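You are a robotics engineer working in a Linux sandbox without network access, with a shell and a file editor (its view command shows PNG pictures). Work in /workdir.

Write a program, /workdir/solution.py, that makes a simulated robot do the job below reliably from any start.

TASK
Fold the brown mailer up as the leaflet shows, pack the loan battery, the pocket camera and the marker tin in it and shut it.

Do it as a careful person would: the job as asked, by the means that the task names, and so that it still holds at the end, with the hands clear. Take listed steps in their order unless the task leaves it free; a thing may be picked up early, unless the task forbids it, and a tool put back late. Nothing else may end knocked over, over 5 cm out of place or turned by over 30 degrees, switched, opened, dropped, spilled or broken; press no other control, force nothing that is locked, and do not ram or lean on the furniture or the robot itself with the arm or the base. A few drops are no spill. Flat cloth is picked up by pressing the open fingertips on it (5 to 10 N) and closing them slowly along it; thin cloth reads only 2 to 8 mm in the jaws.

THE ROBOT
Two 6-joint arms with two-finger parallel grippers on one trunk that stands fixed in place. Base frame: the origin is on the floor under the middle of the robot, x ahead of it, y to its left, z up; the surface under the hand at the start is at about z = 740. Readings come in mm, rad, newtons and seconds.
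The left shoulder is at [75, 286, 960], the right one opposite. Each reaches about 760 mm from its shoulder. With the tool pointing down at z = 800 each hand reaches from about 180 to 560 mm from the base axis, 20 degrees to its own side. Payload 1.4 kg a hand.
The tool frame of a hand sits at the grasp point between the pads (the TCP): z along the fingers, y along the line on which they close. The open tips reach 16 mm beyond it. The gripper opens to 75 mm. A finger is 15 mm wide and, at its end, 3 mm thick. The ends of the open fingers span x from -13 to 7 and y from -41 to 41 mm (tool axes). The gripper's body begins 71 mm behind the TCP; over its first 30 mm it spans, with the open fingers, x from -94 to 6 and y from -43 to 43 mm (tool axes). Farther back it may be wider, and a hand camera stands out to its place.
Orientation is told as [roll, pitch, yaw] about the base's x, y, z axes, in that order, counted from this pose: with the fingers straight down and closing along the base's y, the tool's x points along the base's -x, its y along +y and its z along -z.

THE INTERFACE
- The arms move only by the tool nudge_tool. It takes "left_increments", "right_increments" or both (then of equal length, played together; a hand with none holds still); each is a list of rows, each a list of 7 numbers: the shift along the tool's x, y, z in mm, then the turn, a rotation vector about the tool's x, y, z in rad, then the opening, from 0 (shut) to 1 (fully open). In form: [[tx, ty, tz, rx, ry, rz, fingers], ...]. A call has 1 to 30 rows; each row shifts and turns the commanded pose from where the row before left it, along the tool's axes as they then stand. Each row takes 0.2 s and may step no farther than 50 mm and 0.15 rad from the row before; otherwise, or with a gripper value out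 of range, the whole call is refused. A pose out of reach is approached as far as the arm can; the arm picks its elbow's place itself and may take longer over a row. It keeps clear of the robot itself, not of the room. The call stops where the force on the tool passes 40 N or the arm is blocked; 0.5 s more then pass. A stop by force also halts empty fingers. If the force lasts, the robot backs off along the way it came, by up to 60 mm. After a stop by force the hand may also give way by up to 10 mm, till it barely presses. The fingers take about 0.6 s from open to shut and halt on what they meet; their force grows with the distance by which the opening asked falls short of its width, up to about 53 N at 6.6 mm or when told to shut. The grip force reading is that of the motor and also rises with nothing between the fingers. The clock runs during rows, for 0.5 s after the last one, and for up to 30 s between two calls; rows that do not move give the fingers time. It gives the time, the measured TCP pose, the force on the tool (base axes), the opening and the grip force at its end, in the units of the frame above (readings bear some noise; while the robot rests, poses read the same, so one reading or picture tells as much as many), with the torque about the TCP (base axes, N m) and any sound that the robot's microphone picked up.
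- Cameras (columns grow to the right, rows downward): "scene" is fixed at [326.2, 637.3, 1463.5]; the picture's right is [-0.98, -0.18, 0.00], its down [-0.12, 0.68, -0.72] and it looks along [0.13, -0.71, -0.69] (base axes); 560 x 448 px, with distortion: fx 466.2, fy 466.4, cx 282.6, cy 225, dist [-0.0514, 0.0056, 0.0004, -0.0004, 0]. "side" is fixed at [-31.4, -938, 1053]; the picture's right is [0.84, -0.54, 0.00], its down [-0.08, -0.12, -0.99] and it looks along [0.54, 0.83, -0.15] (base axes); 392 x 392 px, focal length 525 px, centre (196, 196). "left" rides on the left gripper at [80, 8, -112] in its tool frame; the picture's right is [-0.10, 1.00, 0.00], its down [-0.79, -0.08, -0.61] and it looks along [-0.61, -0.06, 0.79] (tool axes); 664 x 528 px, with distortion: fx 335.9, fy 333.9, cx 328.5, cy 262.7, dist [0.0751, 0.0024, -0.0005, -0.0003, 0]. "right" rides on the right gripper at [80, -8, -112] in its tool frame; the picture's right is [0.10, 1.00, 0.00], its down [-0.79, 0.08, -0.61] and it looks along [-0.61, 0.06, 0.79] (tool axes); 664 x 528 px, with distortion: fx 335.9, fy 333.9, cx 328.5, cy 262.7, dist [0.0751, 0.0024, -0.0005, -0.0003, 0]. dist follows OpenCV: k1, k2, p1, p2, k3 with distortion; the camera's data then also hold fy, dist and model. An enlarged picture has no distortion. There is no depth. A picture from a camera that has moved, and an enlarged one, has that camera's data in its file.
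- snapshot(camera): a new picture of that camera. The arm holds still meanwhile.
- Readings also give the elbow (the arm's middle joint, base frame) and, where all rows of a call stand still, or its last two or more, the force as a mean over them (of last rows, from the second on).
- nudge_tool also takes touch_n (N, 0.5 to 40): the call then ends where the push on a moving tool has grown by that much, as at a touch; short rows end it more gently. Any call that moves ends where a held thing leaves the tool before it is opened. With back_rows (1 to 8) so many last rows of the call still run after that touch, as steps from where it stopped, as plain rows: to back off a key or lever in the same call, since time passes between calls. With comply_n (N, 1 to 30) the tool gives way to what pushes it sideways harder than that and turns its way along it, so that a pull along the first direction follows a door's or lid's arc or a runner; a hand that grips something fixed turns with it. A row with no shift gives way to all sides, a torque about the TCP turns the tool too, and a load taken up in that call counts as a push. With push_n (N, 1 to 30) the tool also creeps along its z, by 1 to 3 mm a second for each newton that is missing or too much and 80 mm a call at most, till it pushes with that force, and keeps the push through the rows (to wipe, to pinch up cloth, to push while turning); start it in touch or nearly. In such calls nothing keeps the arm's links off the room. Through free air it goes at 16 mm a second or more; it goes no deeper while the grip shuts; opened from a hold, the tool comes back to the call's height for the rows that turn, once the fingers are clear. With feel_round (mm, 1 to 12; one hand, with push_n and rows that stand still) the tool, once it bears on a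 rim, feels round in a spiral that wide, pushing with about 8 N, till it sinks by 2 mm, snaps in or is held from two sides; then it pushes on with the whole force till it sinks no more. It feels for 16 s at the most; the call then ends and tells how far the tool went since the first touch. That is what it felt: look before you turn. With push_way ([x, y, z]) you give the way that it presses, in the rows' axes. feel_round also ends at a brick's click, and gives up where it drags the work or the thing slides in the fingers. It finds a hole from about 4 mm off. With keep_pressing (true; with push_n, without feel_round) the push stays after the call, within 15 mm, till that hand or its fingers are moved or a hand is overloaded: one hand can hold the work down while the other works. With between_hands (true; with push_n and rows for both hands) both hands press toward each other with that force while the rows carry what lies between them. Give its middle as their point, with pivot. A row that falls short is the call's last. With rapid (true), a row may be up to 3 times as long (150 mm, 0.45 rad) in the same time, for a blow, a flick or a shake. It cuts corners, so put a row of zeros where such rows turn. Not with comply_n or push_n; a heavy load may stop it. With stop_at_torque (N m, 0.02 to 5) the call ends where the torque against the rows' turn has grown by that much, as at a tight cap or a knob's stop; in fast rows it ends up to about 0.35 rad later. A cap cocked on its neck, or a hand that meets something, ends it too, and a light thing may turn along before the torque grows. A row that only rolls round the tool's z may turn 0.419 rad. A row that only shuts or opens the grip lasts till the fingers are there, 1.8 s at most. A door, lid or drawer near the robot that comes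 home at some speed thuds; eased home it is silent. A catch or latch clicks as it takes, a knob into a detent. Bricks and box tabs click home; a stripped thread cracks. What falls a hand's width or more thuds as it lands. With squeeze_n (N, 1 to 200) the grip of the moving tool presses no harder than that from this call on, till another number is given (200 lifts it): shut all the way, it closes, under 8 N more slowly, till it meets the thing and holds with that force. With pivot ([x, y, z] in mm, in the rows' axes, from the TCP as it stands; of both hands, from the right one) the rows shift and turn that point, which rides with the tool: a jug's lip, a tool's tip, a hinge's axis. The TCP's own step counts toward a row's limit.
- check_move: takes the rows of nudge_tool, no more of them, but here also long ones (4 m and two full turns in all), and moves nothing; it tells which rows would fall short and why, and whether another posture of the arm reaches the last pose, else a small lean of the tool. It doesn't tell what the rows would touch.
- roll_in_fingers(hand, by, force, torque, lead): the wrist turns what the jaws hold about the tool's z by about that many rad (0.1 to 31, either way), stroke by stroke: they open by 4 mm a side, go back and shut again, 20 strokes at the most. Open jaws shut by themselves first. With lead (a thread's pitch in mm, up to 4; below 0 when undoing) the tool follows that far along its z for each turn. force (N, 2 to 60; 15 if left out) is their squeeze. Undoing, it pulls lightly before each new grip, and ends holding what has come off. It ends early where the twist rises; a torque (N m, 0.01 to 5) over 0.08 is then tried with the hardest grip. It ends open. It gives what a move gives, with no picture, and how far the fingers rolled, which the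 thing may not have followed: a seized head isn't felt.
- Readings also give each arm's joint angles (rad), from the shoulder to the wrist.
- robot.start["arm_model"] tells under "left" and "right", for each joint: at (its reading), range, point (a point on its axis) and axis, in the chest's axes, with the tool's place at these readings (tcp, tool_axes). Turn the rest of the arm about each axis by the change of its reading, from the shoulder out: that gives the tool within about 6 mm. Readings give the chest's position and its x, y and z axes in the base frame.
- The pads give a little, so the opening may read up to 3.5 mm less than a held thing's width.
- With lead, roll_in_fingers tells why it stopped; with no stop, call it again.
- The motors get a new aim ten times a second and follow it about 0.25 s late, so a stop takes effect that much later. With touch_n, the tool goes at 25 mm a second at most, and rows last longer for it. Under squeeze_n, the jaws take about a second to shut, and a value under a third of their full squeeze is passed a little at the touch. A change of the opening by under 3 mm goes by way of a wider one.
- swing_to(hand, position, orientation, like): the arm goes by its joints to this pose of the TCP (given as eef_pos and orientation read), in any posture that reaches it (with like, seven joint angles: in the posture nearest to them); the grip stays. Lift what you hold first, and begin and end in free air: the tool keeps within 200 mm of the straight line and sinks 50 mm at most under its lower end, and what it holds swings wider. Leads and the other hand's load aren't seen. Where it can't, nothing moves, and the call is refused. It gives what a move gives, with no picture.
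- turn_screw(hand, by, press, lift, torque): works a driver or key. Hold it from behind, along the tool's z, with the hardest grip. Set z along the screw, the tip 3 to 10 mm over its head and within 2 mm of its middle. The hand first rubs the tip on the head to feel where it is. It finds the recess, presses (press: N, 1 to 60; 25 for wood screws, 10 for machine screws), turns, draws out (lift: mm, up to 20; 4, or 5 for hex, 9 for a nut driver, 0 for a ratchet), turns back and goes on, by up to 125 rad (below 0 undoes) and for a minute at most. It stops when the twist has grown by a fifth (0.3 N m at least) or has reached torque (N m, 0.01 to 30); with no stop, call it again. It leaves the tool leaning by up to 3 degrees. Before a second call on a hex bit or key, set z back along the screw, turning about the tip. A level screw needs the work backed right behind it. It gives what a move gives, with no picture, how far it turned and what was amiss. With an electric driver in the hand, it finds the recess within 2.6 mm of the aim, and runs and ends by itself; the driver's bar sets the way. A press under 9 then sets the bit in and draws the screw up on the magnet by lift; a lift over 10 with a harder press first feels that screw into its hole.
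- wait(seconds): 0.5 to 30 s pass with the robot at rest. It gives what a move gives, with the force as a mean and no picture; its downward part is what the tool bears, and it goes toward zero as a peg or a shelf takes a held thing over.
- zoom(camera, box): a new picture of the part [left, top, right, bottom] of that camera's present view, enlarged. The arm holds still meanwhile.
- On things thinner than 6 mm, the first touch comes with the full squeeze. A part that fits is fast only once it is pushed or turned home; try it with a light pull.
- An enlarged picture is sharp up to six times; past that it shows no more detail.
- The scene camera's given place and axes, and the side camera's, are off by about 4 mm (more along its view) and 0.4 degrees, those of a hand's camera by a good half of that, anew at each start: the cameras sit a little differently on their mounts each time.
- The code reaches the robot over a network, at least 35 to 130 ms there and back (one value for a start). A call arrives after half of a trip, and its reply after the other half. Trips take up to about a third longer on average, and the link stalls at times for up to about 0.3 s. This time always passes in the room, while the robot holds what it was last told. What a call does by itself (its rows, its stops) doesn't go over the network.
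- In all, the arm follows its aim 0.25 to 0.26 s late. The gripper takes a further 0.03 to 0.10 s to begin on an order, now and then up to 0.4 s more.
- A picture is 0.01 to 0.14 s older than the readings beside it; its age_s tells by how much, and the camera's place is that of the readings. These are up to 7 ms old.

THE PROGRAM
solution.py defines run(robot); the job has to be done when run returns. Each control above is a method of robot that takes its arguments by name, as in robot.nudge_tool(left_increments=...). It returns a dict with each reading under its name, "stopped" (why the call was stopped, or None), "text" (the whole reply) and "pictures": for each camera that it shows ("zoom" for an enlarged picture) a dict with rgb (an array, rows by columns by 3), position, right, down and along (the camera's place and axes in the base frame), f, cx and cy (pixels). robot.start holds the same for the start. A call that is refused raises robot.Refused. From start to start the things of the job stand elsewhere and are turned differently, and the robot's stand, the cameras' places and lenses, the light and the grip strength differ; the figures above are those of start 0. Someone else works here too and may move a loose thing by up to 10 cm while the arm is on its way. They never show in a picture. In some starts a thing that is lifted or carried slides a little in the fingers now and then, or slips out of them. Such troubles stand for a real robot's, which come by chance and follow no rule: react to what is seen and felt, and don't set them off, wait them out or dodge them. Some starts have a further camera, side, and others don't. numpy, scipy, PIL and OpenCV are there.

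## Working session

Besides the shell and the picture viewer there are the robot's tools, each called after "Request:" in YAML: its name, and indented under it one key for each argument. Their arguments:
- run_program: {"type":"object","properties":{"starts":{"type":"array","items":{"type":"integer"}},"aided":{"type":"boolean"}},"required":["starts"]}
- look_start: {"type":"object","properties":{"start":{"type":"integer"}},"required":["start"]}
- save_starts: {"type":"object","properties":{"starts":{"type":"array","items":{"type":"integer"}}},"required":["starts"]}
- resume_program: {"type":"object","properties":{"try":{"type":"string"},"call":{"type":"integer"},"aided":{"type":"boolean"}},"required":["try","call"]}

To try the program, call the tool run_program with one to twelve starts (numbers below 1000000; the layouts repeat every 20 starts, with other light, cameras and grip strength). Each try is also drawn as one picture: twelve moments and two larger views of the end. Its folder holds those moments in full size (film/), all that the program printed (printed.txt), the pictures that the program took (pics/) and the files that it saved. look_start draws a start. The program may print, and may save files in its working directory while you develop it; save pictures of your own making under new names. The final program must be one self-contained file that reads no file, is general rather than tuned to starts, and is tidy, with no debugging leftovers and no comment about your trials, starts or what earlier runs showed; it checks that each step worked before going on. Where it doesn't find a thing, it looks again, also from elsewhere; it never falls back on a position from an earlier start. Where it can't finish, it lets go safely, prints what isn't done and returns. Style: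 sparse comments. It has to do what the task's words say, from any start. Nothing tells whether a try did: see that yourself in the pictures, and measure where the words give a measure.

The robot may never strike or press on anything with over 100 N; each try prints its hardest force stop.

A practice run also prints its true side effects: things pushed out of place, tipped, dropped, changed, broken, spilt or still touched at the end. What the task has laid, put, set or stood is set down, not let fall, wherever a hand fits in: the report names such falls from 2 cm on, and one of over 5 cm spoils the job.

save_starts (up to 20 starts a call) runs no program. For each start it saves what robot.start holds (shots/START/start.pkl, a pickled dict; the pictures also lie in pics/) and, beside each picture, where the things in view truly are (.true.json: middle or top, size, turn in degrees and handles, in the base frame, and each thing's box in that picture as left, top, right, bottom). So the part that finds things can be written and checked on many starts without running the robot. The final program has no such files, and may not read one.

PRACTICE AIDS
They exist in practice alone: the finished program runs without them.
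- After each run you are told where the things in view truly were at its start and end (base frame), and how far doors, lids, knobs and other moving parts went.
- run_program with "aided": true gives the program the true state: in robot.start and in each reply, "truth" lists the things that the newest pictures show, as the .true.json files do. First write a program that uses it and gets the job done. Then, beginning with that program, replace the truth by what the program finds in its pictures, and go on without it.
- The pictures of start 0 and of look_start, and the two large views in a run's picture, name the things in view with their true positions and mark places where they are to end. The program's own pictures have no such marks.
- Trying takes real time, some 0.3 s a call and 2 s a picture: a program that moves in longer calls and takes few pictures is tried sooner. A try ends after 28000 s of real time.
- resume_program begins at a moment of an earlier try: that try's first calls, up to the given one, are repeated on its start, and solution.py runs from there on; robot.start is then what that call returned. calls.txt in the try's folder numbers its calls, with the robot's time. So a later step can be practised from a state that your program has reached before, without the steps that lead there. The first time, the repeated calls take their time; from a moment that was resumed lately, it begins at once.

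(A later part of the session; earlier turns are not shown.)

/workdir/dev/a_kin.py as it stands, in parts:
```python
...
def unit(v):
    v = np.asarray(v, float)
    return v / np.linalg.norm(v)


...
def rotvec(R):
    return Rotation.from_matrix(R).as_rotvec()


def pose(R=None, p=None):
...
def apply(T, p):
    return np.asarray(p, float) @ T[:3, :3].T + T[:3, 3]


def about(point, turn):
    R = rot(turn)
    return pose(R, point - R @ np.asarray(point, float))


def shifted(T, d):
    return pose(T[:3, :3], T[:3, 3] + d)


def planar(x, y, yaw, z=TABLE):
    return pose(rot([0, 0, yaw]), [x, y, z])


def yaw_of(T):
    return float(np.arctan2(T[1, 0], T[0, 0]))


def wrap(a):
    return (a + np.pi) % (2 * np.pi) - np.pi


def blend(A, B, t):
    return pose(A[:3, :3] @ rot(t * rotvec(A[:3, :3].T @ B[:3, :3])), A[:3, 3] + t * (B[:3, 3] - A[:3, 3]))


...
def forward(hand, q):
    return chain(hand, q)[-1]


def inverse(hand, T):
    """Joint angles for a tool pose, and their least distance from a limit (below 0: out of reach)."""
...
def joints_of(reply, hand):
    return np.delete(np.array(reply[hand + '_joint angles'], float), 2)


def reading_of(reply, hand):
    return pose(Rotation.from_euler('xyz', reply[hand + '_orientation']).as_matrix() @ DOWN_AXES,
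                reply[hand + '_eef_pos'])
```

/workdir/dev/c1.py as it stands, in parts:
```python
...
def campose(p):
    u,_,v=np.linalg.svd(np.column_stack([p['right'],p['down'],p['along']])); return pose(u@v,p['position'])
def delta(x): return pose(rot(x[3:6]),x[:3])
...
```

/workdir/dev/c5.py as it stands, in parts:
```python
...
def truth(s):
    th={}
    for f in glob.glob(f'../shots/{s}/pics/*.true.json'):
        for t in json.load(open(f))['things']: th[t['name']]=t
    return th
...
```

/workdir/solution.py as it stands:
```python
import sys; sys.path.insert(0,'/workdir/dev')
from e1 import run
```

View /workdir/pics/m.png

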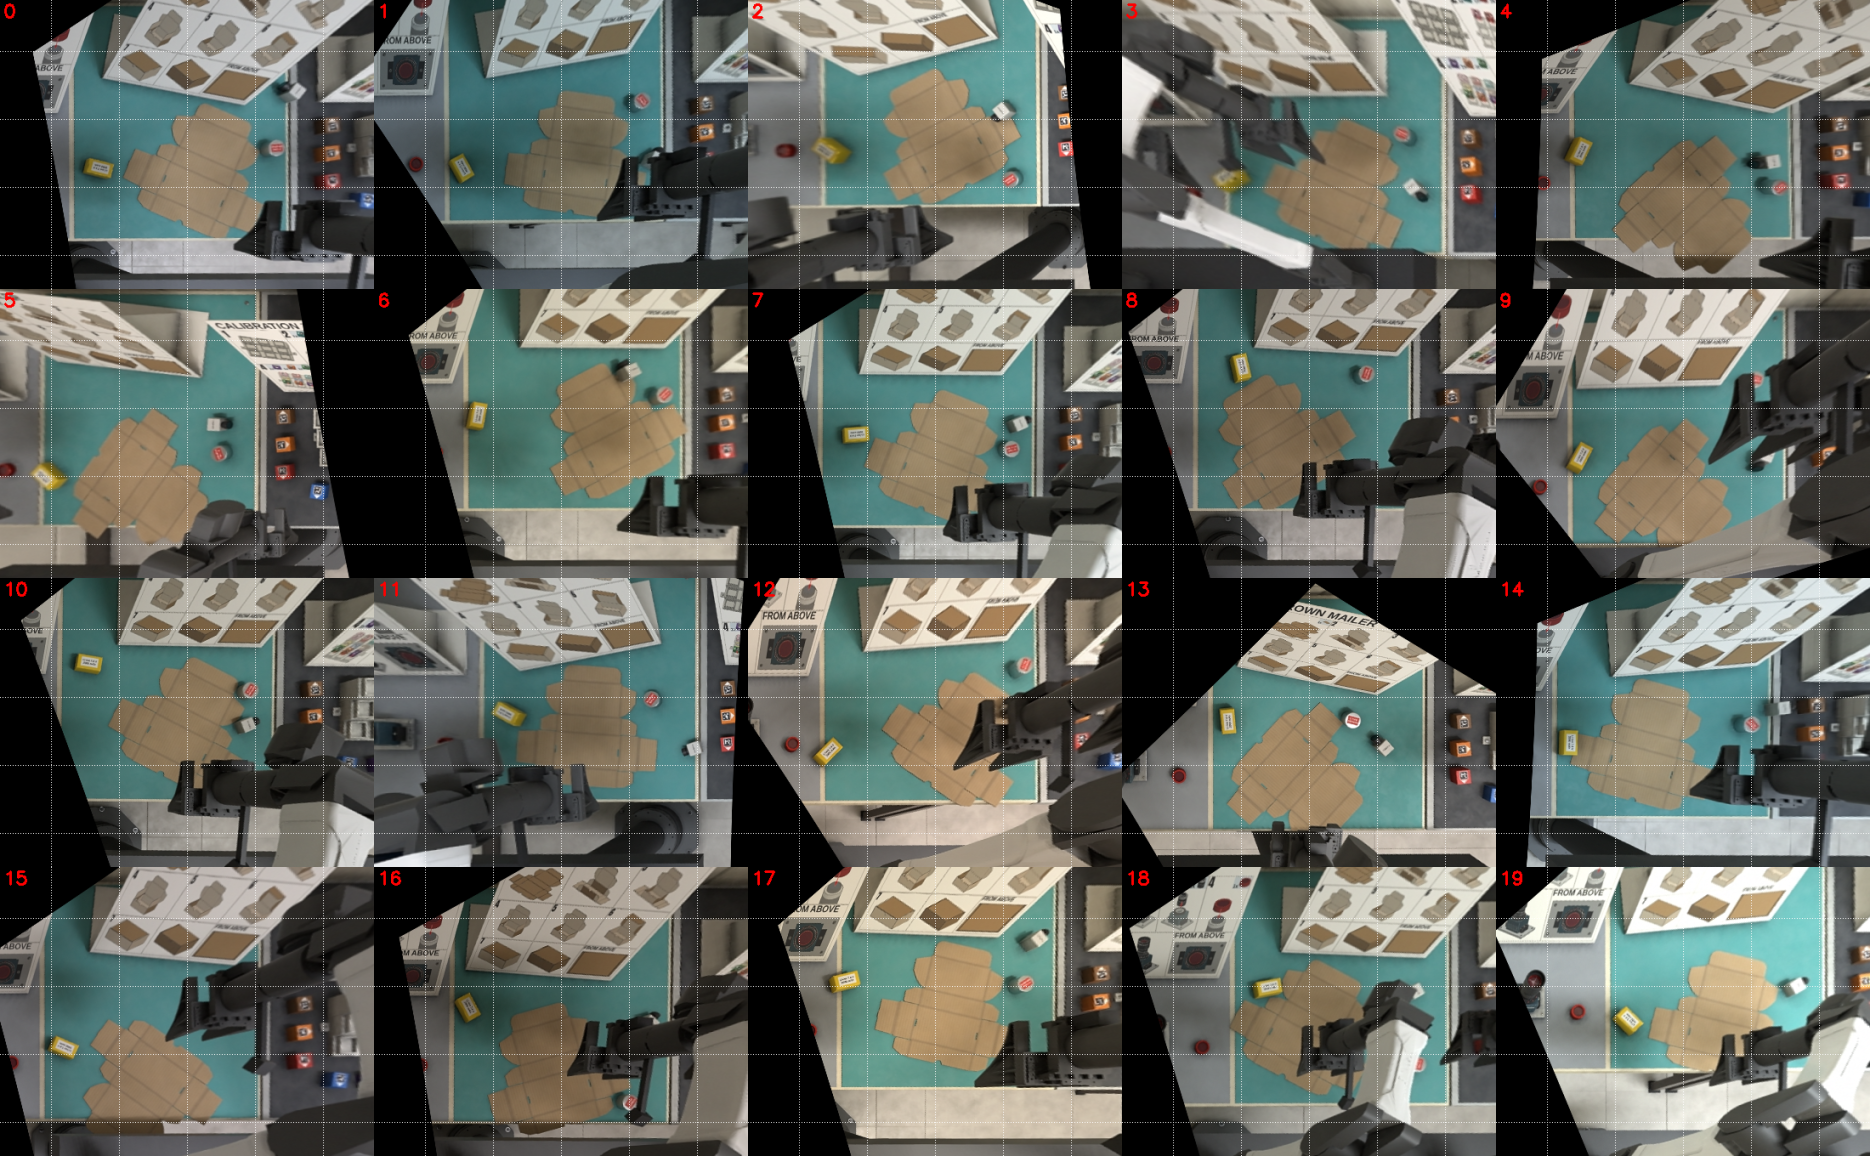

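```bash
cd /workdir/dev; cat > b_model.py <<'E'


# ---------------------------------------------------------------- the mailer
# Mailer frame: origin on the table under the middle of the base, u along the front wall, v toward the lid.
# A panel on the +u side is named with '+', its mirror image with '-'.

CARD = 1.6


def symmetric(half):
    return half + [(-u, v) for u, v in half[::-1]]


def make_panels():
    ear = [(93.4, 53.2), (136, 53.2), (140.5, 58), (140.5, 85), (116, 99.5), (93.4, 101)]
    middle = {
        'base': (None, (0, 0), (1, 0), symmetric([(95.7, -51), (95.7, 51)])),
        'front': ('base', (0, -51), (-1, 0), symmetric([(5, -93), (9, -96.5), (10.5, -102.7), (93.4, -102.7), (93.4, -51)])),
        'back': ('base', (0, 51), (1, 0), symmetric([(93.4, 51), (93.4, 102.8)])),
        'lid': ('back', (0, 102.8), (1, 0), symmetric([(87.4, 102.8), (87.4, 202.2)])),
        'tuck': ('lid', (0, 202.2), (1, 0), symmetric([(83.3, 202.2), (83.3, 231), (81, 239), (74, 246.5), (65, 248.9)]))}
    sides = {
        'front ear': ('front', 93.4, [(u, -v) for u, v in ear[::-1]]),
        'back ear': ('back', 93.4, ear),
        'outer': ('base', 95.7, [(95.7, -51.6), (147.7, -51.6), (147.7, 51.6), (95.7, 51.6)]),
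        'top': ('outer', 147.7, [(147.7, -48.7), (152.6, -48.5), (152.6, 48.5), (147.7, 48.7)]),
        'inner': ('top', 152.6, [(152.6, -48.5), (203.3, -45.4), (203.3, 45.4), (152.6, 48.5)]),
        'wing': ('lid', 87.4, [(87.4, 104), (96, 106), (107, 113), (116, 123), (124, 134), (131.4, 147), (131.4, 182),
                               (87.4, 197.6)])}
    panels = {name: (parent, vec(*at, CARD / 2), vec(*axis, 0), np.array(outline, float))
              for name, (parent, at, axis, outline) in middle.items()}
    for s, mark in ((1, '+'), (-1, '-')):
        for name, (parent, u, outline) in sides.items():
            panels[name + mark] = (parent + mark if parent in sides else parent, vec(s * u, 0, CARD / 2), vec(0, -s, 0),
                                   (np.array(outline, float) * [s, 1])[::s])
    return panels


PANELS = make_panels()


def panel_frames(angles):
    """Where each panel lies in the mailer frame, given the crease angles in degrees."""
    frames = {}
    for name, (parent, at, axis, _) in PANELS.items():
        frames[name] = np.eye(4) if parent is None else frames[parent] @ about(at, axis * np.radians(angles.get(name, 0)))
    return frames


def edge_samples(outline, step):
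    points, normals = [], []
    for a, b in zip(outline, np.roll(outline, -1, 0)):
        length = np.linalg.norm(b - a)
        if length > 8:
            d = (b - a) / length
            n = max(1, int((length - 5) / step))
            for t in 2.5 + (np.arange(n) + 0.5) / n * (length - 5):
                points.append([*(a + d * t), 0])
                normals.append([d[1], -d[0], 0])
    return np.array(points), np.array(normals)


def inside(outline, p):
    a, b = outline[:, None], np.roll(outline, -1, 0)[:, None]
    rise = b[..., 1] - a[..., 1]
    cross = a[..., 0] + (p[:, 1] - a[..., 1]) * (b[..., 0] - a[..., 0]) / np.where(rise == 0, 1e-9, rise)
    return (((a[..., 1] > p[:, 1]) != (b[..., 1] > p[:, 1])) & (p[:, 0] < cross)).sum(0) % 2 == 1


def blank_rim():
    parts = [edge_samples(panel[3], 5) for panel in PANELS.values()]
    points, normals = (np.vstack(x) for x in zip(*parts))
    free = ~np.any([inside(panel[3], points + k * normals) for panel in PANELS.values() for k in (1, 6)], 0)
    return points[free] + [0, 0, CARD], normals[free]


RIM, RIM_NORMALS = blank_rim()
E
cat > c_vision.py <<'E'


# ---------------------------------------------------------------- pictures

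MAT_COLOUR = vec(82, 135, 132)


class View:
    """A picture with its lens and the camera's pose in the base frame."""

    def __init__(self, picture, place=None, gains=1.0):
        self.rgb = picture['rgb'].astype(np.float32) * np.float32(gains) + 1
        self.focal = vec(picture['f'], picture.get('fy', picture['f']))
        self.centre = vec(picture['cx'], picture['cy'])
        self.dist = np.array(picture.get('dist', np.zeros(5)), float)
        u, _, v = np.linalg.svd(np.column_stack([picture['right'], picture['down'], picture['along']]))
        self.given = pose(u @ v, picture['position'])
        self.place = self.given if place is None else place

    def pixels(self, X):
        depth = np.maximum(X[..., 2], 1.0)
        x, y = np.clip(X[..., 0] / depth, -1.6, 1.6), np.clip(X[..., 1] / depth, -1.6, 1.6)
        k1, k2, p1, p2 = self.dist[:4]
        r = x * x + y * y
        d = 1 + k1 * r + k2 * r * r
        return np.stack([x * d + 2 * p1 * x * y + p2 * (r + 2 * x * x),
                         y * d + p1 * (r + 2 * y * y) + 2 * p2 * x * y], -1) * self.focal + self.centre

    def project(self, P):
        return self.pixels(apply(inv(self.place), P))

    def colours(self, uv):
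        uv = uv.astype(np.float32)
        return cv2.remap(self.rgb, uv[..., 0], uv[..., 1], cv2.INTER_LINEAR, borderValue=(1, 1, 1))

    def on_plane(self, uv, z):
        K = np.array([[self.focal[0], 0, self.centre[0]], [0, self.focal[1], self.centre[1]], [0, 0, 1]])
        xy = cv2.undistortPoints(np.array(uv, float).reshape(-1, 1, 2), K, self.dist)[:, 0]
        rays = np.column_stack([xy, np.ones(len(xy))]) @ self.place[:3, :3].T
        return self.place[:3, 3] + rays * ((z - self.place[2, 3]) / rays[:, 2:])

    def profiles(self, T, points, along, outward, reach, step=0.5):
        """Colours across model edges; T takes model points to the camera's frame."""
        uv = self.pixels(apply(T, points))
        t = self.pixels(apply(T, points + 0.5 * along)) - uv
        t /= np.linalg.norm(t, axis=1)[:, None] + 1e-9
        n = np.column_stack([t[:, 1], -t[:, 0]])
        n *= np.where(((self.pixels(apply(T, points + 0.5 * outward)) - uv) * n).sum(1) < 0, -1, 1)[:, None]
        offsets = np.arange(-reach, reach + 0.01, step)
        line = uv[:, None] + n[:, None] * offsets[:, None]
        return uv, n, offsets, sum(self.colours(line + k * t[:, None]) for k in (-1, 0, 1)) / 3


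def nudged(x):
    return pose(rot(x[3:6]), x[:3])


def peaks(score, valid=True):
    """Sub-sample place and height of each row's highest valid score."""
    rows = np.arange(len(score))
    masked = (score * valid)[:, 1:-1]
    j = masked.argmax(1) + 1
    a, b, c = score[rows, j - 1], score[rows, j], score[rows, j + 1]
    return j + np.clip(0.5 * (a - c) / np.minimum(a - 2 * b + c, -1e-3), -1, 1), masked.max(1)


GRID_STEP = 2.5
GRID = np.stack(np.meshgrid(np.arange(50, 950, GRID_STEP), np.arange(-600, 600, GRID_STEP), [TABLE], indexing='ij'), -1)[:, :, 0]


def from_above(view, height=0.0):
    return view.colours(view.project(GRID + [0, 0, height]))


def tints(rgb):
    return np.log(rgb[..., 0] / rgb[..., 1]), np.log(rgb[..., 2] / rgb[..., 1])


def colour_gains(view):
    """Gains that bring the mat to its known colour."""
    rgb = from_above(view)[(abs(GRID[..., 0] - 500) < 250) & (abs(GRID[..., 1]) < 330)]
    rgb = rgb[rgb[:, 1] > 55]
    red = tints(rgb)[0]
    mat = np.median(rgb[red < np.percentile(red, 6) + 0.12], 0)
    return MAT_COLOUR / mat


def is_mat(rgb):
    red, blue = tints(rgb)
    return (red < -0.28) & (abs(blue) < 0.2) & (rgb[..., 1] > 30)


def is_card(rgb):
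    red, blue = tints(rgb)
    return (red > 0.03) & (red < 0.5) & (blue < -0.15) & (blue > -0.55) & (rgb[..., 1] > 35)


def blank_mask(T, shape, origin, step):
    mask = np.zeros(shape, np.uint8)
    for panel in PANELS.values():
        corners = apply(T, np.column_stack([panel[3], np.zeros(len(panel[3]))]))
        cv2.fillPoly(mask, [np.int32((corners[:, 1::-1] - origin[::-1]) / step * 8)], 1, shift=3)
    return mask


def find_blank(views):
    """Rough pose of the flat blank, and the share of it that shows as card."""
    maps = [from_above(v) for v in views]
    card = np.any([is_card(m) for m in maps], 0)
    evidence = cv2.resize(np.float32(card) - np.any([is_mat(m) for m in maps], 0), None, fx=0.5, fy=0.5,
                          interpolation=cv2.INTER_AREA)
    evidence = cv2.copyMakeBorder(evidence, 56, 56, 56, 56, cv2.BORDER_CONSTANT, value=0)
    best = (-np.inf, None)
    for yaw in np.radians(np.arange(0, 360, 2)):
        mask = blank_mask(planar(0, 0, yaw), (113, 113), vec(-280, -280), 2 * GRID_STEP)
        template = 2 * np.float32(mask) - cv2.dilate(mask, np.ones((9, 9), np.uint8))
        _, score, _, (col, row) = cv2.minMaxLoc(cv2.matchTemplate(evidence, template, cv2.TM_CCORR))
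        if score > best[0]:
            best = (score, planar(*(GRID[2 * row, 2 * col, :2] + GRID_STEP / 2), yaw))
    return best[1], card[blank_mask(best[1], card.shape, GRID[0, 0, :2], GRID_STEP) > 0].mean()


def match_rim(view, T, reach):
    uv, n, offsets, rgb = view.profiles(T, RIM, np.cross(RIM_NORMALS, UP), RIM_NORMALS, reach + 4)
    red = rgb[..., 0]
    at, height = peaks(red[:, 6:-10] - red[:, 10:-6], is_card(rgb[:, :-16]) & is_mat(rgb[:, 16:]))
    good = height > 8
    return RIM[good], (uv + n * (offsets[8] + 0.5 * at)[:, None])[good], n[good]


def fit_blank(view, blank, first_reach=50):
    """The flat blank's pose in the camera's frame with its covariance, or None."""
    T = inv(view.place) @ blank
    for reach in [r for r in (50, 40, 25, 12, 6, 3, 3) if r <= first_reach]:
        points, seen, n = match_rim(view, T, reach)
        if len(points) < 30:
            return None

        def misses(x):
            return np.r_[((view.pixels(apply(nudged(x) @ T, points)) - seen) * n).sum(1), x[:3] * reach / 100, x[3:] * reach * 2]
        fit = least_squares(misses, np.zeros(6), loss='cauchy', f_scale=reach / 6, x_scale=[1, 1, 1, .005, .005, .005])
        T = nudged(fit.x) @ T
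    if (abs(fit.fun[:-6]) < 0.7).sum() < max(30, 0.7 * len(points)):
        return None
    return T, np.linalg.inv(fit.jac.T @ fit.jac) * 0.5 ** 2


FINGER_EDGES = (((6, 3.8, 12), (6, 7.7, -10), 10, (0, 1, 0)), ((6, 9.9, -16), (6, 19.9, -40), 8, (0, 1, 0)),
                ((-10, 0.45, 12), (-26, 1.15, -4), 8, (0, -1, 0)), ((-34, 1.9, -12), (-54, 3.7, -32), 8, (0, -1, 0)),
                ((6, 0.6, 15.6), (6, 1.4, 15.6), 3, (0, 0, 1)))


def fit_mount(views, mount):
    """The hand camera's pose in the tool frame, from the outline of the open fingers; None if they don't show."""
    rows = [(np.add(p, (0, 37.5, 0)) * [1, s, 1], unit(np.subtract(b, a)) * [1, s, 1], np.multiply(out, [1, s, 1]))
            for s in (1, -1) for a, b, count, out in FINGER_EDGES for p in np.linspace(a, b, count)]
    points, along, outward = (np.array(x) for x in zip(*rows))
    for reach in (22, 16, 12, 8, 5, 3, 2):
        found = []
        for view in views:
            uv, n, offsets, rgb = view.profiles(inv(mount), points, along, outward, reach + 1)
            bright = np.minimum(rgb.max(2), 150)
            at, height = peaks(bright[:, 4:] - bright[:, :-4])
            found.append([x[height > 20] for x in (points, uv + n * (offsets[2] + 0.5 * at)[:, None], n)])
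        P, seen, n = (np.vstack(x) for x in zip(*found))
        if len(P) < 30:
            return None
        fit = least_squares(lambda t: np.r_[((views[0].pixels(apply(inv(mount), P - t)) - seen) * n).sum(1), t * 0.02],
                            np.zeros(3), loss='cauchy', f_scale=reach / 6)
        mount = shifted(mount, fit.x)
    return mount if np.median(abs(fit.fun)) < 0.6 else None
E
cat > build.py <<'E'
import sys,glob
parts=sorted(glob.glob('/workdir/dev/[a-k]_*.py'))
src=''.join(open(p).read() for p in parts)
open('/workdir/dev/lib.py','w').write(src)
if len(sys.argv)>1:
    if sys.argv[1]=='final': open('/workdir/solution.py','w').write(src)
    else: open('/workdir/solution.py','w').write(src+'\n'+open('/workdir/dev/devtools.py').read()+'\n'+open('/workdir/dev/'+sys.argv[1]).read())
E
python3 build.py; cat > t2.py <<'E'
from lib import *
from c5 import truth
import pickle,time
np.set_printoptions(precision=2,suppress=True,linewidth=170)
for s in range(20):
    st=pickle.load(open(f'../shots/{s}/start.pkl','rb')); m=truth(s)['brown mailer']; t=time.time()
    p=st['pictures']['scene']; v=View(p,gains=colour_gains(View(p))); B,sh=find_blank([v])
    p=st['pictures']['left']; w=View(p,gains=colour_gains(View(p))); f=fit_blank(w,B); mt=fit_mount([w],inv(reading_of(st,'left'))@w.given)
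    print(s,B[:2,3]-m['centre'][:2],'%.1f %.2f'%(np.degrees(wrap(yaw_of(B)-np.radians(m['yaw']))),sh),None if f is None else ((w.place@f[0])[:3,3]-m['centre'],np.sqrt(np.diag(f[1]))[:3]),mt if mt is None else mt[:3,3],'%.1f'%(time.time()-t))
E
python3 t2.py
```

```text
0 [1.25 6.25] 0.0 0.97 (array([ -9.76,  27.77, -15.38]), array([0.92, 0.51, 0.28])) [  81.12    5.74 -111.9 ] 0.3
1 [4.25 2.25] 1.0 0.89 (array([ -6.18, -15.17,   3.53]), array([0.95, 0.5 , 0.34])) [  79.86    7.68 -112.28] 0.3
2 [-1.75  1.25] 1.0 0.95 (array([ 2.26, -6.65, 11.26]), array([0.44, 0.62, 0.37])) [  79.04    7.   -106.42] 0.3
3 [11.25 11.25] 0.0 0.95 (array([-13.85, -30.46,  16.4 ]), array([0.8 , 0.74, 0.62])) [  79.53   11.63 -108.52] 0.3
4 [  2.25 -12.75] 0.0 0.99 (array([-13.24,  28.84, -11.25]), array([1.33, 0.9 , 0.6 ])) [  77.95    7.63 -110.61] 0.3
5 [ 6.25 -1.75] -1.0 0.97 (array([ 3.61, -5.11,  2.51]), array([0.77, 0.89, 0.38])) [  81.03    6.2  -111.65] 0.3
6 [ 3.25 -5.75] 1.0 0.97 (array([-0.08, -8.74,  7.58]), array([0.57, 0.72, 0.47])) [  78.1     7.97 -113.45] 0.3
7 [1.25 8.25] -1.0 0.86 (array([-12.05, -12.63,  -0.3 ]), array([0.88, 0.57, 0.28])) [  79.45    8.13 -110.33] 0.3
8 [5.25 3.25] 0.0 0.93 (array([-0.76, -5.89,  0.96]), array([0.53, 0.72, 0.25])) [  77.62    8.01 -112.14] 0.3
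9 [ 3.25 -3.75] -1.0 0.93 (array([-2.97,  8.21, -2.76]), array([0.75, 0.72, 0.29])) [  79.92    7.61 -112.91] 0.3
10 [-0.75 -5.75] 0.0 0.85 (array([ 0.49, -2.04,  1.64]), array([1.02, 0.66, 0.36])) [  78.41    6.6  -111.89] 0.3
11 [-3.75  5.25] 0.0 0.91 (array([-14.02,   7.26, -12.41]), array([0.83, 0.44, 0.39])) [  79.68    8.44 -111.03] 0.3
12 [-1.75  0.25] 1.0 0.79 (array([ 12.4 , -15.45,   8.86]), array([0.99, 0.65, 0.58])) [  81.22    7.05 -113.01] 0.3
13 [9.25 7.25] 1.0 0.93 (array([-13.53,   5.58,  -6.  ]), array([0.66, 0.85, 0.29])) [  79.66    8.28 -112.61] 0.3
14 [-0.75 -8.75] 1.0 0.95 (array([-1.3 , 12.54, -6.79]), array([0.71, 0.34, 0.13])) [  81.76    4.03 -115.42] 0.3
15 [ 10.25 -10.75] -1.0 0.91 (array([ 6.19, -3.16, -3.96]), array([1.94, 2.03, 0.46])) [  82.47    8.43 -114.14] 0.3
16 [  1.25 -12.75] 0.0 0.89 (array([ 6.68, -6.7 ,  4.87]), array([0.65, 0.58, 0.19])) [  77.27   10.58 -106.22] 0.3
17 [ 5.25 -5.75] 1.0 0.94 (array([10.99, -1.96,  3.33]), array([1.  , 0.58, 0.51])) [  80.42    8.5  -112.36] 0.3
18 [ 7.25 -9.75] 0.0 0.76 (array([ 12.44,  19.6 , -13.32]), array([0.83, 0.58, 0.28])) [  83.22    9.93 -119.03] 0.3
19 [  9.25 -15.75] 0.0 0.76 (array([ -7.01, -14.51,   3.41]), array([1.04, 0.52, 0.58])) [  81.74    9.68 -111.44] 0.3
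```

```bash
cd /workdir/dev; cat > d_rig.py <<'E'


# ---------------------------------------------------------------- the two arms

class Unfinished(Exception):
    pass


class Arm:
    """One arm's command and its calibration. Poses are true poses in the base frame unless named otherwise."""

    def __init__(self, hand, start):
        self.hand = hand
        self.command = reading_of(start, hand)
        self.mount = inv(self.command) @ View(start['pictures'][hand]).given
        self.error = np.zeros(12)
        self.slack = np.radians([0.15, 0.4, 0.38, 0.3, 0.28, 0.25])
        self.lead = np.zeros(6)
        self.trim = np.zeros(6)
        self.aim = self.q = joints_of(start, hand)
        self.grip = 1.0

    def true(self, q, error=None):
        error = self.error if error is None else error
        return forward(self.hand, q + error[:6]) @ nudged(error[6:])

    def solve(self, T):
        q, margin = inverse(self.hand, T @ inv(nudged(self.error[6:])))
        q = q - self.error[:6]
        return q, min(margin, (q - JOINT_LOW).min(), (JOINT_HIGH - q).min())

    @property
    def pose(self):
        return self.true(self.q)

    @property
    def target(self):
        return self.true(self.aim)

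    def row(self, T, grip):
        """The nudge row to a pose; each joint's aim leads by its friction in the way it turns."""
        q = self.solve(T)[0]
        self.lead = np.clip(self.lead + 2 * (q - self.aim), -self.slack, self.slack)
        command = forward(self.hand, np.clip(q + self.lead + self.trim, JOINT_LOW, JOINT_HIGH))
        step = inv(self.command) @ command
        shift, turn = step[:3, 3], rotvec(step[:3, :3])
        share = min(1.0, 49 / (np.linalg.norm(shift) + 1e-9), 0.148 / (np.linalg.norm(turn) + 1e-9))
        self.command = self.command @ pose(rot(share * turn), share * shift)
        self.aim, self.grip = q, grip
        return [float(x) for x in (*(share * shift), *(share * turn), grip)]


class Rig:
    def __init__(self, robot):
        self.robot = robot
        self.reply = robot.start
        self.arms = {hand: Arm(hand, robot.start) for hand in HANDS}
        self.gains = {}
        self.sightings = []
        self.sounds = []

    def __getitem__(self, hand):
        return self.arms[hand]

    def read(self, reply):
        self.reply = reply
        for hand, arm in self.arms.items():
            arm.q = (joints_of(reply, hand) + inverse(hand, reading_of(reply, hand))[0]) / 2

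    def play(self, paths, **options):
        """Runs lists of (pose, opening), one a row; False if the robot stopped on the way."""
        count = max(len(path) for path in paths.values())
        for first in range(0, count, 30):
            rows = {hand + '_increments': [self[hand].row(*path[min(i, len(path) - 1)])
                                           for i in range(first, min(count, first + 30))]
                    for hand, path in paths.items()}
            self.read(self.robot.nudge_tool(**rows, **options))
            if self.reply['stopped']:
                print('stopped:', self.reply['stopped'])
                for hand in paths:
                    arm = self[hand]
                    arm.command, arm.aim = reading_of(self.reply, hand), arm.q
                    arm.lead = np.zeros(6)
                return False
        return True

    def line(self, hand, *stops, step=25, turn=0.11):
        """Straight legs through the stops: poses, openings, or (pose, opening)."""
        at, grip, path = self[hand].target, self[hand].grip, []
        for stop in stops:
            goal, opening = stop if isinstance(stop, tuple) else (stop, grip) if np.ndim(stop) else (at, stop)
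            distance, angle = gap(at, goal)
            n = int(np.ceil(max(distance / step, angle / turn, abs(opening - grip) * 3, 0.5)))
            path += [(blend(at, goal, i / n), grip + (opening - grip) * i / n) for i in range(1, n + 1)]
            at, grip = goal, opening
        return path

    def sweep(self, hand, goal, grip=None, start=None):
        """A path that is straight in the joint angles."""
        arm = self[hand]
        a, b = arm.aim if start is None else arm.solve(start)[0], arm.solve(goal)[0]
        fine = [arm.true(q) for q in np.linspace(a, b, 9)]
        steps = np.array([gap(A, B) for A, B in zip(fine, fine[1:])])
        n = int(np.ceil(8 * (steps / [38, 0.125]).max() + 0.01))
        return [(arm.true(q), arm.grip if grip is None else grip) for q in np.linspace(a, b, n + 1)[1:]]

    def move(self, hand, *stops, **pace):
        return self.play({hand: self.line(hand, *stops, **pace)})

    def force(self, hand):
        return np.array(self.reply[hand + '_contact_force'], float)

    def width(self, hand):
        return self.reply[hand + '_grip_width']

    def look(self, camera, box=None):
        if box is None:
            picture = self.robot.snapshot(camera=camera)['pictures'][camera]
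        else:
            picture = self.robot.zoom(camera=camera, box=[float(x) for x in box])['pictures']['zoom']
        place = self[camera].pose @ self[camera].mount if camera in HANDS else None
        if camera not in self.gains:
            self.gains[camera] = colour_gains(View(picture))
        view = View(picture, place, self.gains[camera])
        view.camera = camera
        view.hands = {hand: (arm.pose, self.width(hand)) for hand, arm in self.arms.items()}
        return view

    def calibrate(self, places):
        """Fits the arms' errors and the blank's places to all sightings; returns the places."""
        spread = np.r_[np.full(6, 0.05), np.full(3, 1.5), np.full(3, 0.005)]
        noise = np.diag(np.r_[np.full(3, 0.6), np.full(3, 0.002)] ** 2)
        weights = [np.linalg.cholesky(np.linalg.inv(cov + noise)).T for *_, cov in self.sightings]

        def unpack(x):
            return x[:24].reshape(2, 12) * spread, [B @ planar(*d, 0) for B, d in zip(places, x[24:].reshape(-1, 3) * [15, 15, 0.05])]

        def misses(x):
            errors, blanks = unpack(x)
            out = [x]
            for (hand, q, index, seen, _), weight in zip(self.sightings, weights):
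                D = inv(self[hand].true(q, errors[HANDS.index(hand)]) @ self[hand].mount) @ blanks[index] @ inv(seen)
                out.append(weight @ np.r_[D[:3, 3], cv2.Rodrigues(D[:3, :3])[0].ravel()])
            return np.concatenate(out)
        start = np.r_[self['left'].error / spread, self['right'].error / spread, np.zeros(3 * len(places))]
        fit = least_squares(misses, start, loss='soft_l1', f_scale=2.5, max_nfev=25)
        errors, blanks = unpack(fit.x)
        for hand, error in zip(HANDS, errors):
            self[hand].error = error
        self.misfit = float(np.sqrt(np.mean(fit.fun[len(start):] ** 2)))
        return blanks


def tool_axes(z, x):
    z = unit(z)
    x = unit(np.asarray(x, float) - z * np.dot(x, z))
    return np.column_stack([x, np.cross(z, x), z])


def leaning(heading, lean, twist=0.0):
    """Tool axes, in degrees: the fingers lean toward a heading; untwisted, the camera trails that heading."""
    return rot([0, 0, np.radians(heading)]) @ rot([0, -np.radians(lean), 0]) @ rot([0, 0, np.radians(twist)]) @ DOWN_AXES


def parked(hand):
    return pose(leaning(0, 0), [290, 330 * SIDE[hand], 960])
E
cat > e_setup.py <<'E'


# ---------------------------------------------------------------- finding the blank

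def viewpoint(rig, hand, spot, distance, lean, twist):
    """A pose from which the hand camera has a spot in the free part of its picture."""
    shoulder = vec(60, 300 * SIDE[hand], 0)
    heading = np.degrees(np.arctan2(*(spot - shoulder)[1::-1]))
    for more in range(0, 45, 5):
        R = leaning(heading, lean + more, twist)
        T = pose(R, spot - distance * R @ unit([-0.36, 0, 1]) - R @ rig[hand].mount[:3, 3])
        if rig[hand].solve(T)[1] > 0.12 and T[2, 3] > TABLE + 65 and apply(T, rig[hand].mount[:3, 3])[0] > 205:
            return T
    return None


def survey(rig):
    """Finds the blank, and calibrates both arms and their cameras on it."""
    rig.play({hand: rig.sweep(hand, parked(hand), 1.0) for hand in HANDS})
    blank, share = find_blank([rig.look('scene')])
    if share < 0.5:
        raise Unfinished('the mailer was not found')
    for hand in HANDS:
        arm, views = rig[hand], []
        for distance, lean, twist in ((300, 0, 0), (260, 10, 70), (260, 30, 20), (240, 25, -60), (250, 5, -85), (230, 10, 0)):
            spot = apply(blank, [0, 25, 0])
            T = viewpoint(rig, hand, spot, distance, lean, twist)
            if T is not None:
                rig.play({hand: rig.sweep(hand, T) + [(T, 1.0)]})
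                views.append((arm.q, rig.look(hand)))
        rig.play({hand: rig.sweep(hand, parked(hand))})
        mount = fit_mount([view for _, view in views], arm.mount)
        if mount is None:
            raise Unfinished('the fingers do not show in the hand camera')
        arm.mount = mount
        for q, view in views:
            view.place = arm.true(q) @ mount
            seen = fit_blank(view, blank)
            if seen is not None:
                rig.sightings.append((hand, q, 0, *seen))
    return rig.calibrate([blank])[0]
E
cat > devtools.py <<'E'

import pickle, time, os, copy
np.set_printoptions(precision=1,suppress=True,linewidth=200)
class Spy:
    """dev wrapper: counts calls, logs pictures and replies"""
    def __init__(s,robot,n=0):
        s.r=robot; s.start=robot.start; s.Refused=robot.Refused; s.n=n; s.log=[]; s.tag=''; s.truth={}; s.calls=[]; s.note(robot.start)
    def note(s,r):
        for t in r.get('truth') or []: s.truth[t['name']]=dict(t,n=s.n)
    def __getattr__(s,k):
        def f(**a):
            r=getattr(s.r,k)(**a); s.n+=1; s.note(r)
            s.calls.append((s.n,k,a,{x:y for x,y in r.items() if x not in('pictures',)}))
            for c,p in r.get('pictures',{}).items():
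                s.log.append(dict(cam=a.get('camera',c),pic=p,tag=f'{s.n} {s.tag}',truth=r.get('truth'),n=s.n,hands={h:(s.rig[h].pose,s.rig.width(h)) for h in HANDS},mount={h:s.rig[h].mount for h in HANDS}))
            ex=[x for x in r if 'sound' in x or 'hear' in x or 'microphone' in x]
            if ex: print('   SOUND',s.n,[(x,r[x]) for x in ex])
            return r
        return f
    def save(s):
        pickle.dump(s.log,open('log.pkl','wb')); pickle.dump(s.calls,open('calls.pkl','wb'))
def angles(spy,age=0):
    return {k[13:]:round(t['now']) for k,t in spy.truth.items() if 'now' in t and k.startswith('brown') and t['n']>=spy.n-age and abs(t['now'])>.5}
def checkpoint(rig,name,**more):
    d=dict(rig.__dict__); d.pop('robot'); d['reply']={k:v for k,v in d['reply'].items() if k!='pictures'}
    d['arms']={h:dict(a.__dict__) for h,a in d['arms'].items()}
    pickle.dump((rig.robot.n,d,more),open(f'ck_{name}.pkl','wb')); print('CHECKPOINT',name,rig.robot.n,'t',rig.reply['time'])
def restore(robot,path):
    n,d,more=pickle.load(open(path,'rb')); rig=Rig.__new__(Rig); rig.__dict__.update(d); rig.robot=Spy(robot,n); rig.robot.rig=rig
    for h in HANDS:
        a=Arm.__new__(Arm); a.__dict__.update(d['arms'][h]); rig.arms[h]=a
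    return rig,more
def fresh(robot):
    spy=Spy(robot); rig=Rig(spy); spy.rig=rig; return rig
def zoom_at(rig,cam,P,half):
    c=rig.cams[cam]; u,v=c.project(np.asarray(P,float)); r=half/((P-c.place[:3,3])@c.place[:3,2])*c.focal[0]; H,W=c.size
    u=np.clip(u,r*1.25,W-r*1.25); v=np.clip(v,r,H-r)
    return rig.look(cam,[u-r*1.25,v-r,u+r*1.25,v+r])
E
cat > x1.py <<'E'
def run(robot):
    rig=fresh(robot); spy=rig.robot
    try:
        B=survey(rig)
        m=spy.truth['brown mailer']
        print(len(rig.sightings),rig.misfit,B[:3,3],np.degrees(yaw_of(B)),m['centre'],m['yaw'])
        for h in HANDS: print(np.degrees(rig[h].error[:6]),rig[h].error[6:9],np.degrees(rig[h].error[9:]),rig[h].mount[:3,3])
        checkpoint(rig,'cal',B=B)
        for h,R in (('left',leaning(-40,10)),('right',leaning(40,40))):
            T=pose(R,apply(B,[-40*SIDE[h],0,1.6])-R@[6 if h=='left' else 6,0,15.6])
            rig.play({h:rig.sweep(h,shifted(T,[0,0,40]),0)})
            for dz in (10,5,2,0,-2,-5,-10,-15,-20,-10,0,10):
                rig.move(h,shifted(T,[0,0,dz]),shifted(T,[0,0,dz]),step=8)
                print(h,dz,rig[h].pose[:3,3]-T[:3,3],rig.force(h),np.degrees(rig[h].q-rig[h].aim))
            for d in ([10,0,0],[0,10,0],[-10,0,0],[0,-10,0],[2,0,0],[0,2,0],[0,0,2]):
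                rig.move(h,shifted(rig[h].target,d),step=8); print('free',d,rig[h].pose[:3,3]-rig[h].target[:3,3],np.degrees(rig[h].q-rig[h].aim))
            rig.move(h,shifted(T,[0,0,60])); rig.play({h:rig.sweep(h,parked(h))})
    finally: spy.save()
E
python3 build.py x1.py
```

```text
(no output)
```

Request:
run_program:
  starts: [7]
  aided: true

```text
start 7: the program ran to its end; ended at 93 s after 72 calls; force stops 0; side effects: none; picture: runs/005_start7/film.png
truly, at the start (base frame, mm): brown mailer middle [395.0, -2.0, 741.0], turned -111.0 degrees; loan battery middle [515.0, 233.0, 753.0], turned 94.0 degrees; brown mailer inside top [398.0, -3.0, 742.0], turned -111.0 degrees; pocket camera middle [550.0, -244.0, 754.0], turned 24.0 degrees; marker tin middle [474.0, -214.0, 752.0], turned -76.0 degrees; marker block middle [359.0, -495.0, 752.0], turned 82.0 degrees; brown mailer front wall middle [323.0, 26.0, 741.0], turned to 0.0 degrees (shut 90.0, open 0.0); brown mailer left front ear middle [366.0, 133.0, 741.0], turned to -0.0 degrees (shut 90.0, open 0.0); marker block middle [359.0, -595.0, 752.0], turned 6.0 degrees; brown mailer right front ear middle [283.0, -82.0, 741.0], turned to -0.0 degrees (shut 90.0, open 0.0); marker block middle [414.0, -395.0, 752.0], turned 96.0 degrees; brown mailer left outer wall middle [439.0, 112.0, 741.0], turned to -0.0 degrees (shut 90.0, open 0.0); brown mailer left wall top middle [449.0, 138.0, 741.0], turned to -0.0 degrees (shut 90.0, open 0.0); brown mailer left inner wall middle [459.0, 164.0, 741.0], turned to 0.0 degrees (shut 90.0, open 0.0); marker block middle [359.0, -695.0, 752.0], turned -6.0 degrees; brown mailer right outer wall middle [350.0, -115.0, 741.0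], turned to -0.0 degrees (shut 90.0, open 0.0)
truly, at the end (base frame, mm): brown mailer middle [405.0, 6.0, 741.0], turned -111.0 degrees; loan battery middle [515.0, 233.0, 753.0], turned 94.0 degrees; brown mailer inside top [409.0, 5.0, 742.0], turned -111.0 degrees; pocket camera middle [550.0, -244.0, 754.0], turned 24.0 degrees; marker tin middle [474.0, -214.0, 752.0], turned -76.0 degrees; marker block middle [414.0, -395.0, 752.0], turned 96.0 degrees; new filter middle [414.0, 425.0, 747.0], turned -90.0 degrees; marker block middle [359.0, -495.0, 752.0], turned 82.0 degrees; brown mailer right inner wall middle [340.0, -160.0, 741.0], turned to -0.0 degrees (shut 90.0, open 0.0); brown mailer left front ear middle [376.0, 141.0, 741.0], turned to 0.0 degrees (shut 90.0, open 0.0); brown mailer right wall top middle [350.0, -134.0, 741.0], turned to -0.0 degrees (shut 90.0, open 0.0); marker block middle [494.0, -395.0, 752.0], turned -174.0 degrees; brown mailer left inner wall middle [469.0, 172.0, 741.0], turned to -0.0 degrees (shut 90.0, open 0.0); brown mailer left wall top middle [459.0, 146.0, 741.0], turned to 0.0 degrees (shut 90.0, open 0.0); brown mailer right outer wall middle [361.0, -108.0, 741.0], turned to 0.0 degrees (shut 90.0, open 0.0); brown mailer left outer wall middle [449.0, 120.0, 741.0], turned to 0.0 degrees (shut 90.0, open 0.0)
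truly, parts that move: brown mailer front wall turns from 90 (shut) to 0 (open) degrees: 0 at the start, 0 to 0.1 on the way, 0.1 at the end; brown mailer left front ear turns from 90 (shut) to 0 (open) degrees: -0 at the start, -0 to -0 on the way, 0 at the end; brown mailer right front ear turns from 90 (shut) to 0 (open) degrees: -0 at the start, -0 to -0 on the way, 0 at the end; brown mailer left outer wall turns from 90 (shut) to 0 (open) degrees: -0 at the start, -0 to -0 on the way, 0 at the end; brown mailer left wall top turns from 90 (shut) to 0 (open) degrees: -0 at the start, -0 to -0 on the way, 0 at the end; brown mailer left inner wall turns from 90 (shut) to 0 (open) degrees: 0 at the start, 0 to 0 on the way, -0 at the end; brown mailer right outer wall turns from 90 (shut) to 0 (open) degrees: -0 at the start, -0 to -0 on the way, 0 at the end; brown mailer right inner wall turns from 90 (shut) to 0 (open) degrees: 0 at the start, 0 to 0 on the way, -0 at the end
 -0.7] [ 0.1  0.1  0.2 -0.1 -0.3 -0.3]
left 0 [-2.1 -0.5  0. ] [-0.3  0.4  1.6] [ 0.1 -0.1  0.1  0.2 -0.3 -0.3]
left -2 [-2.  -0.4  0. ] [-0.4  1.   3.1] [ 0.1 -0.3  0.1  0.5 -0.3 -0.3]
left -5 [-2.  -0.4 -0.3] [-1.6  1.1  5. ] [ 0.1 -0.6 -0.1  1.  -0.3 -0.3]
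left -10 [-1.8 -0.4 -0.4] [-0.9  0.4  4.6] [ 0.1 -1.2 -0.2  1.7 -0.3 -0.3]
left -15 [-1.8 -0.3 -0.6] [-0.8  0.6  8.5] [ 0.1 -1.8 -0.4  2.4 -0.3 -0.3]
left -20 [-2.1 -0.2 -1.2] [-1.8  1.2  8.9] [ 0.1 -2.3 -0.5  3.2 -0.3 -0.3]
left -10 [-0.6 -1.6  0.3] [-0.8  1.   1.1] [ 0.1 -1.2 -0.4  1.6 -0.4 -0.2]
left 0 [ 1.5 -3.1  2.9] [ 0.8 -1.   0.6] [ 0.1 -0.1 -0.6  0.2 -0.3 -0.2]
left 10 [-0.8 -1.4  8.6] [ 0.1 -0.5 -1. ] [ 0.1  0.2 -0.1 -0.1 -0.4 -0.3]
free [10, 0, 0] [ 0.8 -2.4  0.8] [ 0.1  0.1 -0.4  0.1 -0.3 -0.1]
free [0, 10, 0] [-1.5  0.3 -3.3] [ 0.   0.6 -0.2  0.2 -0.1  0. ]
free [-10, 0, 0] [-0.7 -0.1 -0.6] [ 0.   0.1 -0.1  0.1 -0.2 -0.2]
free [0, -10, 0] [ 1.6 -0.1  2.1] [-0.1  0.  -0.5  0.5 -0.   0. ]
free [2, 0, 0] [ 0.8  0.8 -0.3] [-0.1  0.2 -0.3  0.3  0.   0.1]
free [0, 2, 0] [ 1.3 -0.2 -0.1] [-0.1  0.4 -0.7  0.5  0.1  0.1]
free [0, 0, 2] [-0.6  0.8 -1.8] [-0.1  0.4 -0.3  0.4 -0.   0.1]
right 10 [-2.8  0.3  8.4] [0.7 0.8 0.4] [ 0.1  0.1  0.1  0.3 -0.4  0.2]
right 5 [-2.8  0.2  2.8] [0.2 0.4 0.9] [ 0.1  0.2 -0.   0.4 -0.4  0.2]
right 2 [-3.1  0.3 -0.5] [ 0.  -0.4  0.4] [ 0.1  0.2  0.   0.3 -0.4  0.2]
right 0 [-2.7  0.9 -0.9] [ 0.1 -0.7  1.2] [ 0.2  0.   0.   0.4 -0.4  0.2]
right -2 [-0.8  1.7 -0.6] [-0.3 -0.4  1.3] [ 0.1 -0.2  0.   0.  -0.4  0.2]
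right -5 [ 0.3  2.8 -1. ] [-0.5  0.1  1.6] [ 0.1 -0.6  0.1 -0.3 -0.3  0.2]
right -10 [ 3.3  5.3 -0.9] [-0.7  0.2  3.4] [ 0.1 -1.1  0.1 -0.7 -0.4  0.2]
right -15 [ 7.   8.2 -1.5] [-1.6 -0.9  4.8] [ 0.1 -1.4  0.1 -1.7 -0.4  0.2]
right -20 [11.1 11.5 -2. ] [-2.8 -1.5  6.4] [ 0.1 -1.7 -0.4 -1.9 -0.4  0.2]
right -10 [ 8.   9.1 -1. ] [1.1 1.2 2.2] [ 0.1 -0.4 -0.5 -2.  -0.4  0.2]
right 0 [ 0.   2.5 -0.3] [ 0.5  0.7 -0.9] [ 0.1  0.3 -0.5  0.2 -0.4  0.2]
right 10 [-2.4  0.4  8. ] [ 0.1  0.9 -1.2] [ 0.1  0.2 -0.1  0.5 -0.4  0.2]
free [10, 0, 0] [1.3 1.1 0. ] [-0.1  0.2 -0.3 -0.1 -0.3  0.1]
free [0, 10, 0] [ 1.2 -0.4 -0.2] [-0.2  0.1 -0.2  0.  -0.2 -0.1]
free [-10, 0, 0] [-0.4 -2.  -1.1] [-0.2 -0.   0.4 -0.4 -0.2 -0. ]
free [0, -10, 0] [-2.1 -0.  -0.9] [ 0.3 -0.   0.3 -0.1  0.3  0.2]
free [2, 0, 0] [0.6 0.2 1. ] [ 0.1 -0.1  0.  -0.1  0.3  0.1]
free [0, 2, 0] [ 1.   0.7 -0.3] [ 0.   0.2 -0.2 -0.1  0.2  0.1]
free [0, 0, 2] [ 1.   0.1 -0.3] [-0.1  0.2 -0.5  0.6 -0.1  0.1]
```

```bash
cd /workdir; head -32 runs/005_start7/printed.txt
```

```text
12 0.8709491288294376 [405.6  10.3 740. ] -108.91196080987426 [395.0, -2.0, 741.0] -111.0
[-1.7  0.2  0.1  0.2  1.5  3.5] [-0.8  0.4  0. ] [-0.1 -0.2 -0. ] [  79.5    8.2 -110.4]
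[ 2.6  0.2 -0.5 -4.7  1.8  2.2] [-0.4 -0.  -0.4] [-0.  -0.3  0. ] [  77.1   -8.6 -113.4]
CHECKPOINT cal 28 t 41.8
left 10 [-1.9 -0.3  7.7] [ 0.1  0.7 -0.5] [ 0.1  0.2  0.1 -0.1 -0.3 -0.3]
left 5 [-2.1 -0.4  2.3] [-0.1  0.   0.3] [ 0.1  0.2  0.2 -0.2 -0.3 -0.3]
left 2 [-2.  -0.3  0.2] [ 0.   0.7 -0.7] [ 0.1  0.1  0.2 -0.1 -0.3 -0.3]
left 0 [-2.1 -0.5  0. ] [-0.3  0.4  1.6] [ 0.1 -0.1  0.1  0.2 -0.3 -0.3]
left -2 [-2.  -0.4  0. ] [-0.4  1.   3.1] [ 0.1 -0.3  0.1  0.5 -0.3 -0.3]
left -5 [-2.  -0.4 -0.3] [-1.6  1.1  5. ] [ 0.1 -0.6 -0.1  1.  -0.3 -0.3]
left -10 [-1.8 -0.4 -0.4] [-0.9  0.4  4.6] [ 0.1 -1.2 -0.2  1.7 -0.3 -0.3]
left -15 [-1.8 -0.3 -0.6] [-0.8  0.6  8.5] [ 0.1 -1.8 -0.4  2.4 -0.3 -0.3]
left -20 [-2.1 -0.2 -1.2] [-1.8  1.2  8.9] [ 0.1 -2.3 -0.5  3.2 -0.3 -0.3]
left -10 [-0.6 -1.6  0.3] [-0.8  1.   1.1] [ 0.1 -1.2 -0.4  1.6 -0.4 -0.2]
left 0 [ 1.5 -3.1  2.9] [ 0.8 -1.   0.6] [ 0.1 -0.1 -0.6  0.2 -0.3 -0.2]
left 10 [-0.8 -1.4  8.6] [ 0.1 -0.5 -1. ] [ 0.1  0.2 -0.1 -0.1 -0.4 -0.3]
free [10, 0, 0] [ 0.8 -2.4  0.8] [ 0.1  0.1 -0.4  0.1 -0.3 -0.1]
free [0, 10, 0] [-1.5  0.3 -3.3] [ 0.   0.6 -0.2  0.2 -0.1  0. ]
free [-10, 0, 0] [-0.7 -0.1 -0.6] [ 0.   0.1 -0.1  0.1 -0.2 -0.2]
free [0, -10, 0] [ 1.6 -0.1  2.1] [-0.1  0.  -0.5  0.5 -0.   0. ]
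free [2, 0, 0] [ 0.8  0.8 -0.3] [-0.1  0.2 -0.3  0.3  0.   0.1]
free [0, 2, 0] [ 1.3 -0.2 -0.1] [-0.1  0.4 -0.7  0.5  0.1  0.1]
free [0, 0, 2] [-0.6  0.8 -1.8] [-0.1  0.4 -0.3  0.4 -0.   0.1]
right 10 [-2.8  0.3  8.4] [0.7 0.8 0.4] [ 0.1  0.1  0.1  0.3 -0.4  0.2]
right 5 [-2.8  0.2  2.8] [0.2 0.4 0.9] [ 0.1  0.2 -0.   0.4 -0.4  0.2]
right 2 [-3.1  0.3 -0.5] [ 0.  -0.4  0.4] [ 0.1  0.2  0.   0.3 -0.4  0.2]
right 0 [-2.7  0.9 -0.9] [ 0.1 -0.7  1.2] [ 0.2  0.   0.   0.4 -0.4  0.2]
right -2 [-0.8  1.7 -0.6] [-0.3 -0.4  1.3] [ 0.1 -0.2  0.   0.  -0.4  0.2]
right -5 [ 0.3  2.8 -1. ] [-0.5  0.1  1.6] [ 0.1 -0.6  0.1 -0.3 -0.3  0.2]
right -10 [ 3.3  5.3 -0.9] [-0.7  0.2  3.4] [ 0.1 -1.1  0.1 -0.7 -0.4  0.2]
right -15 [ 7.   8.2 -1.5] [-1.6 -0.9  4.8] [ 0.1 -1.4  0.1 -1.7 -0.4  0.2]
right -20 [11.1 11.5 -2. ] [-2.8 -1.5  6.4] [ 0.1 -1.7 -0.4 -1.9 -0.4  0.2]
```

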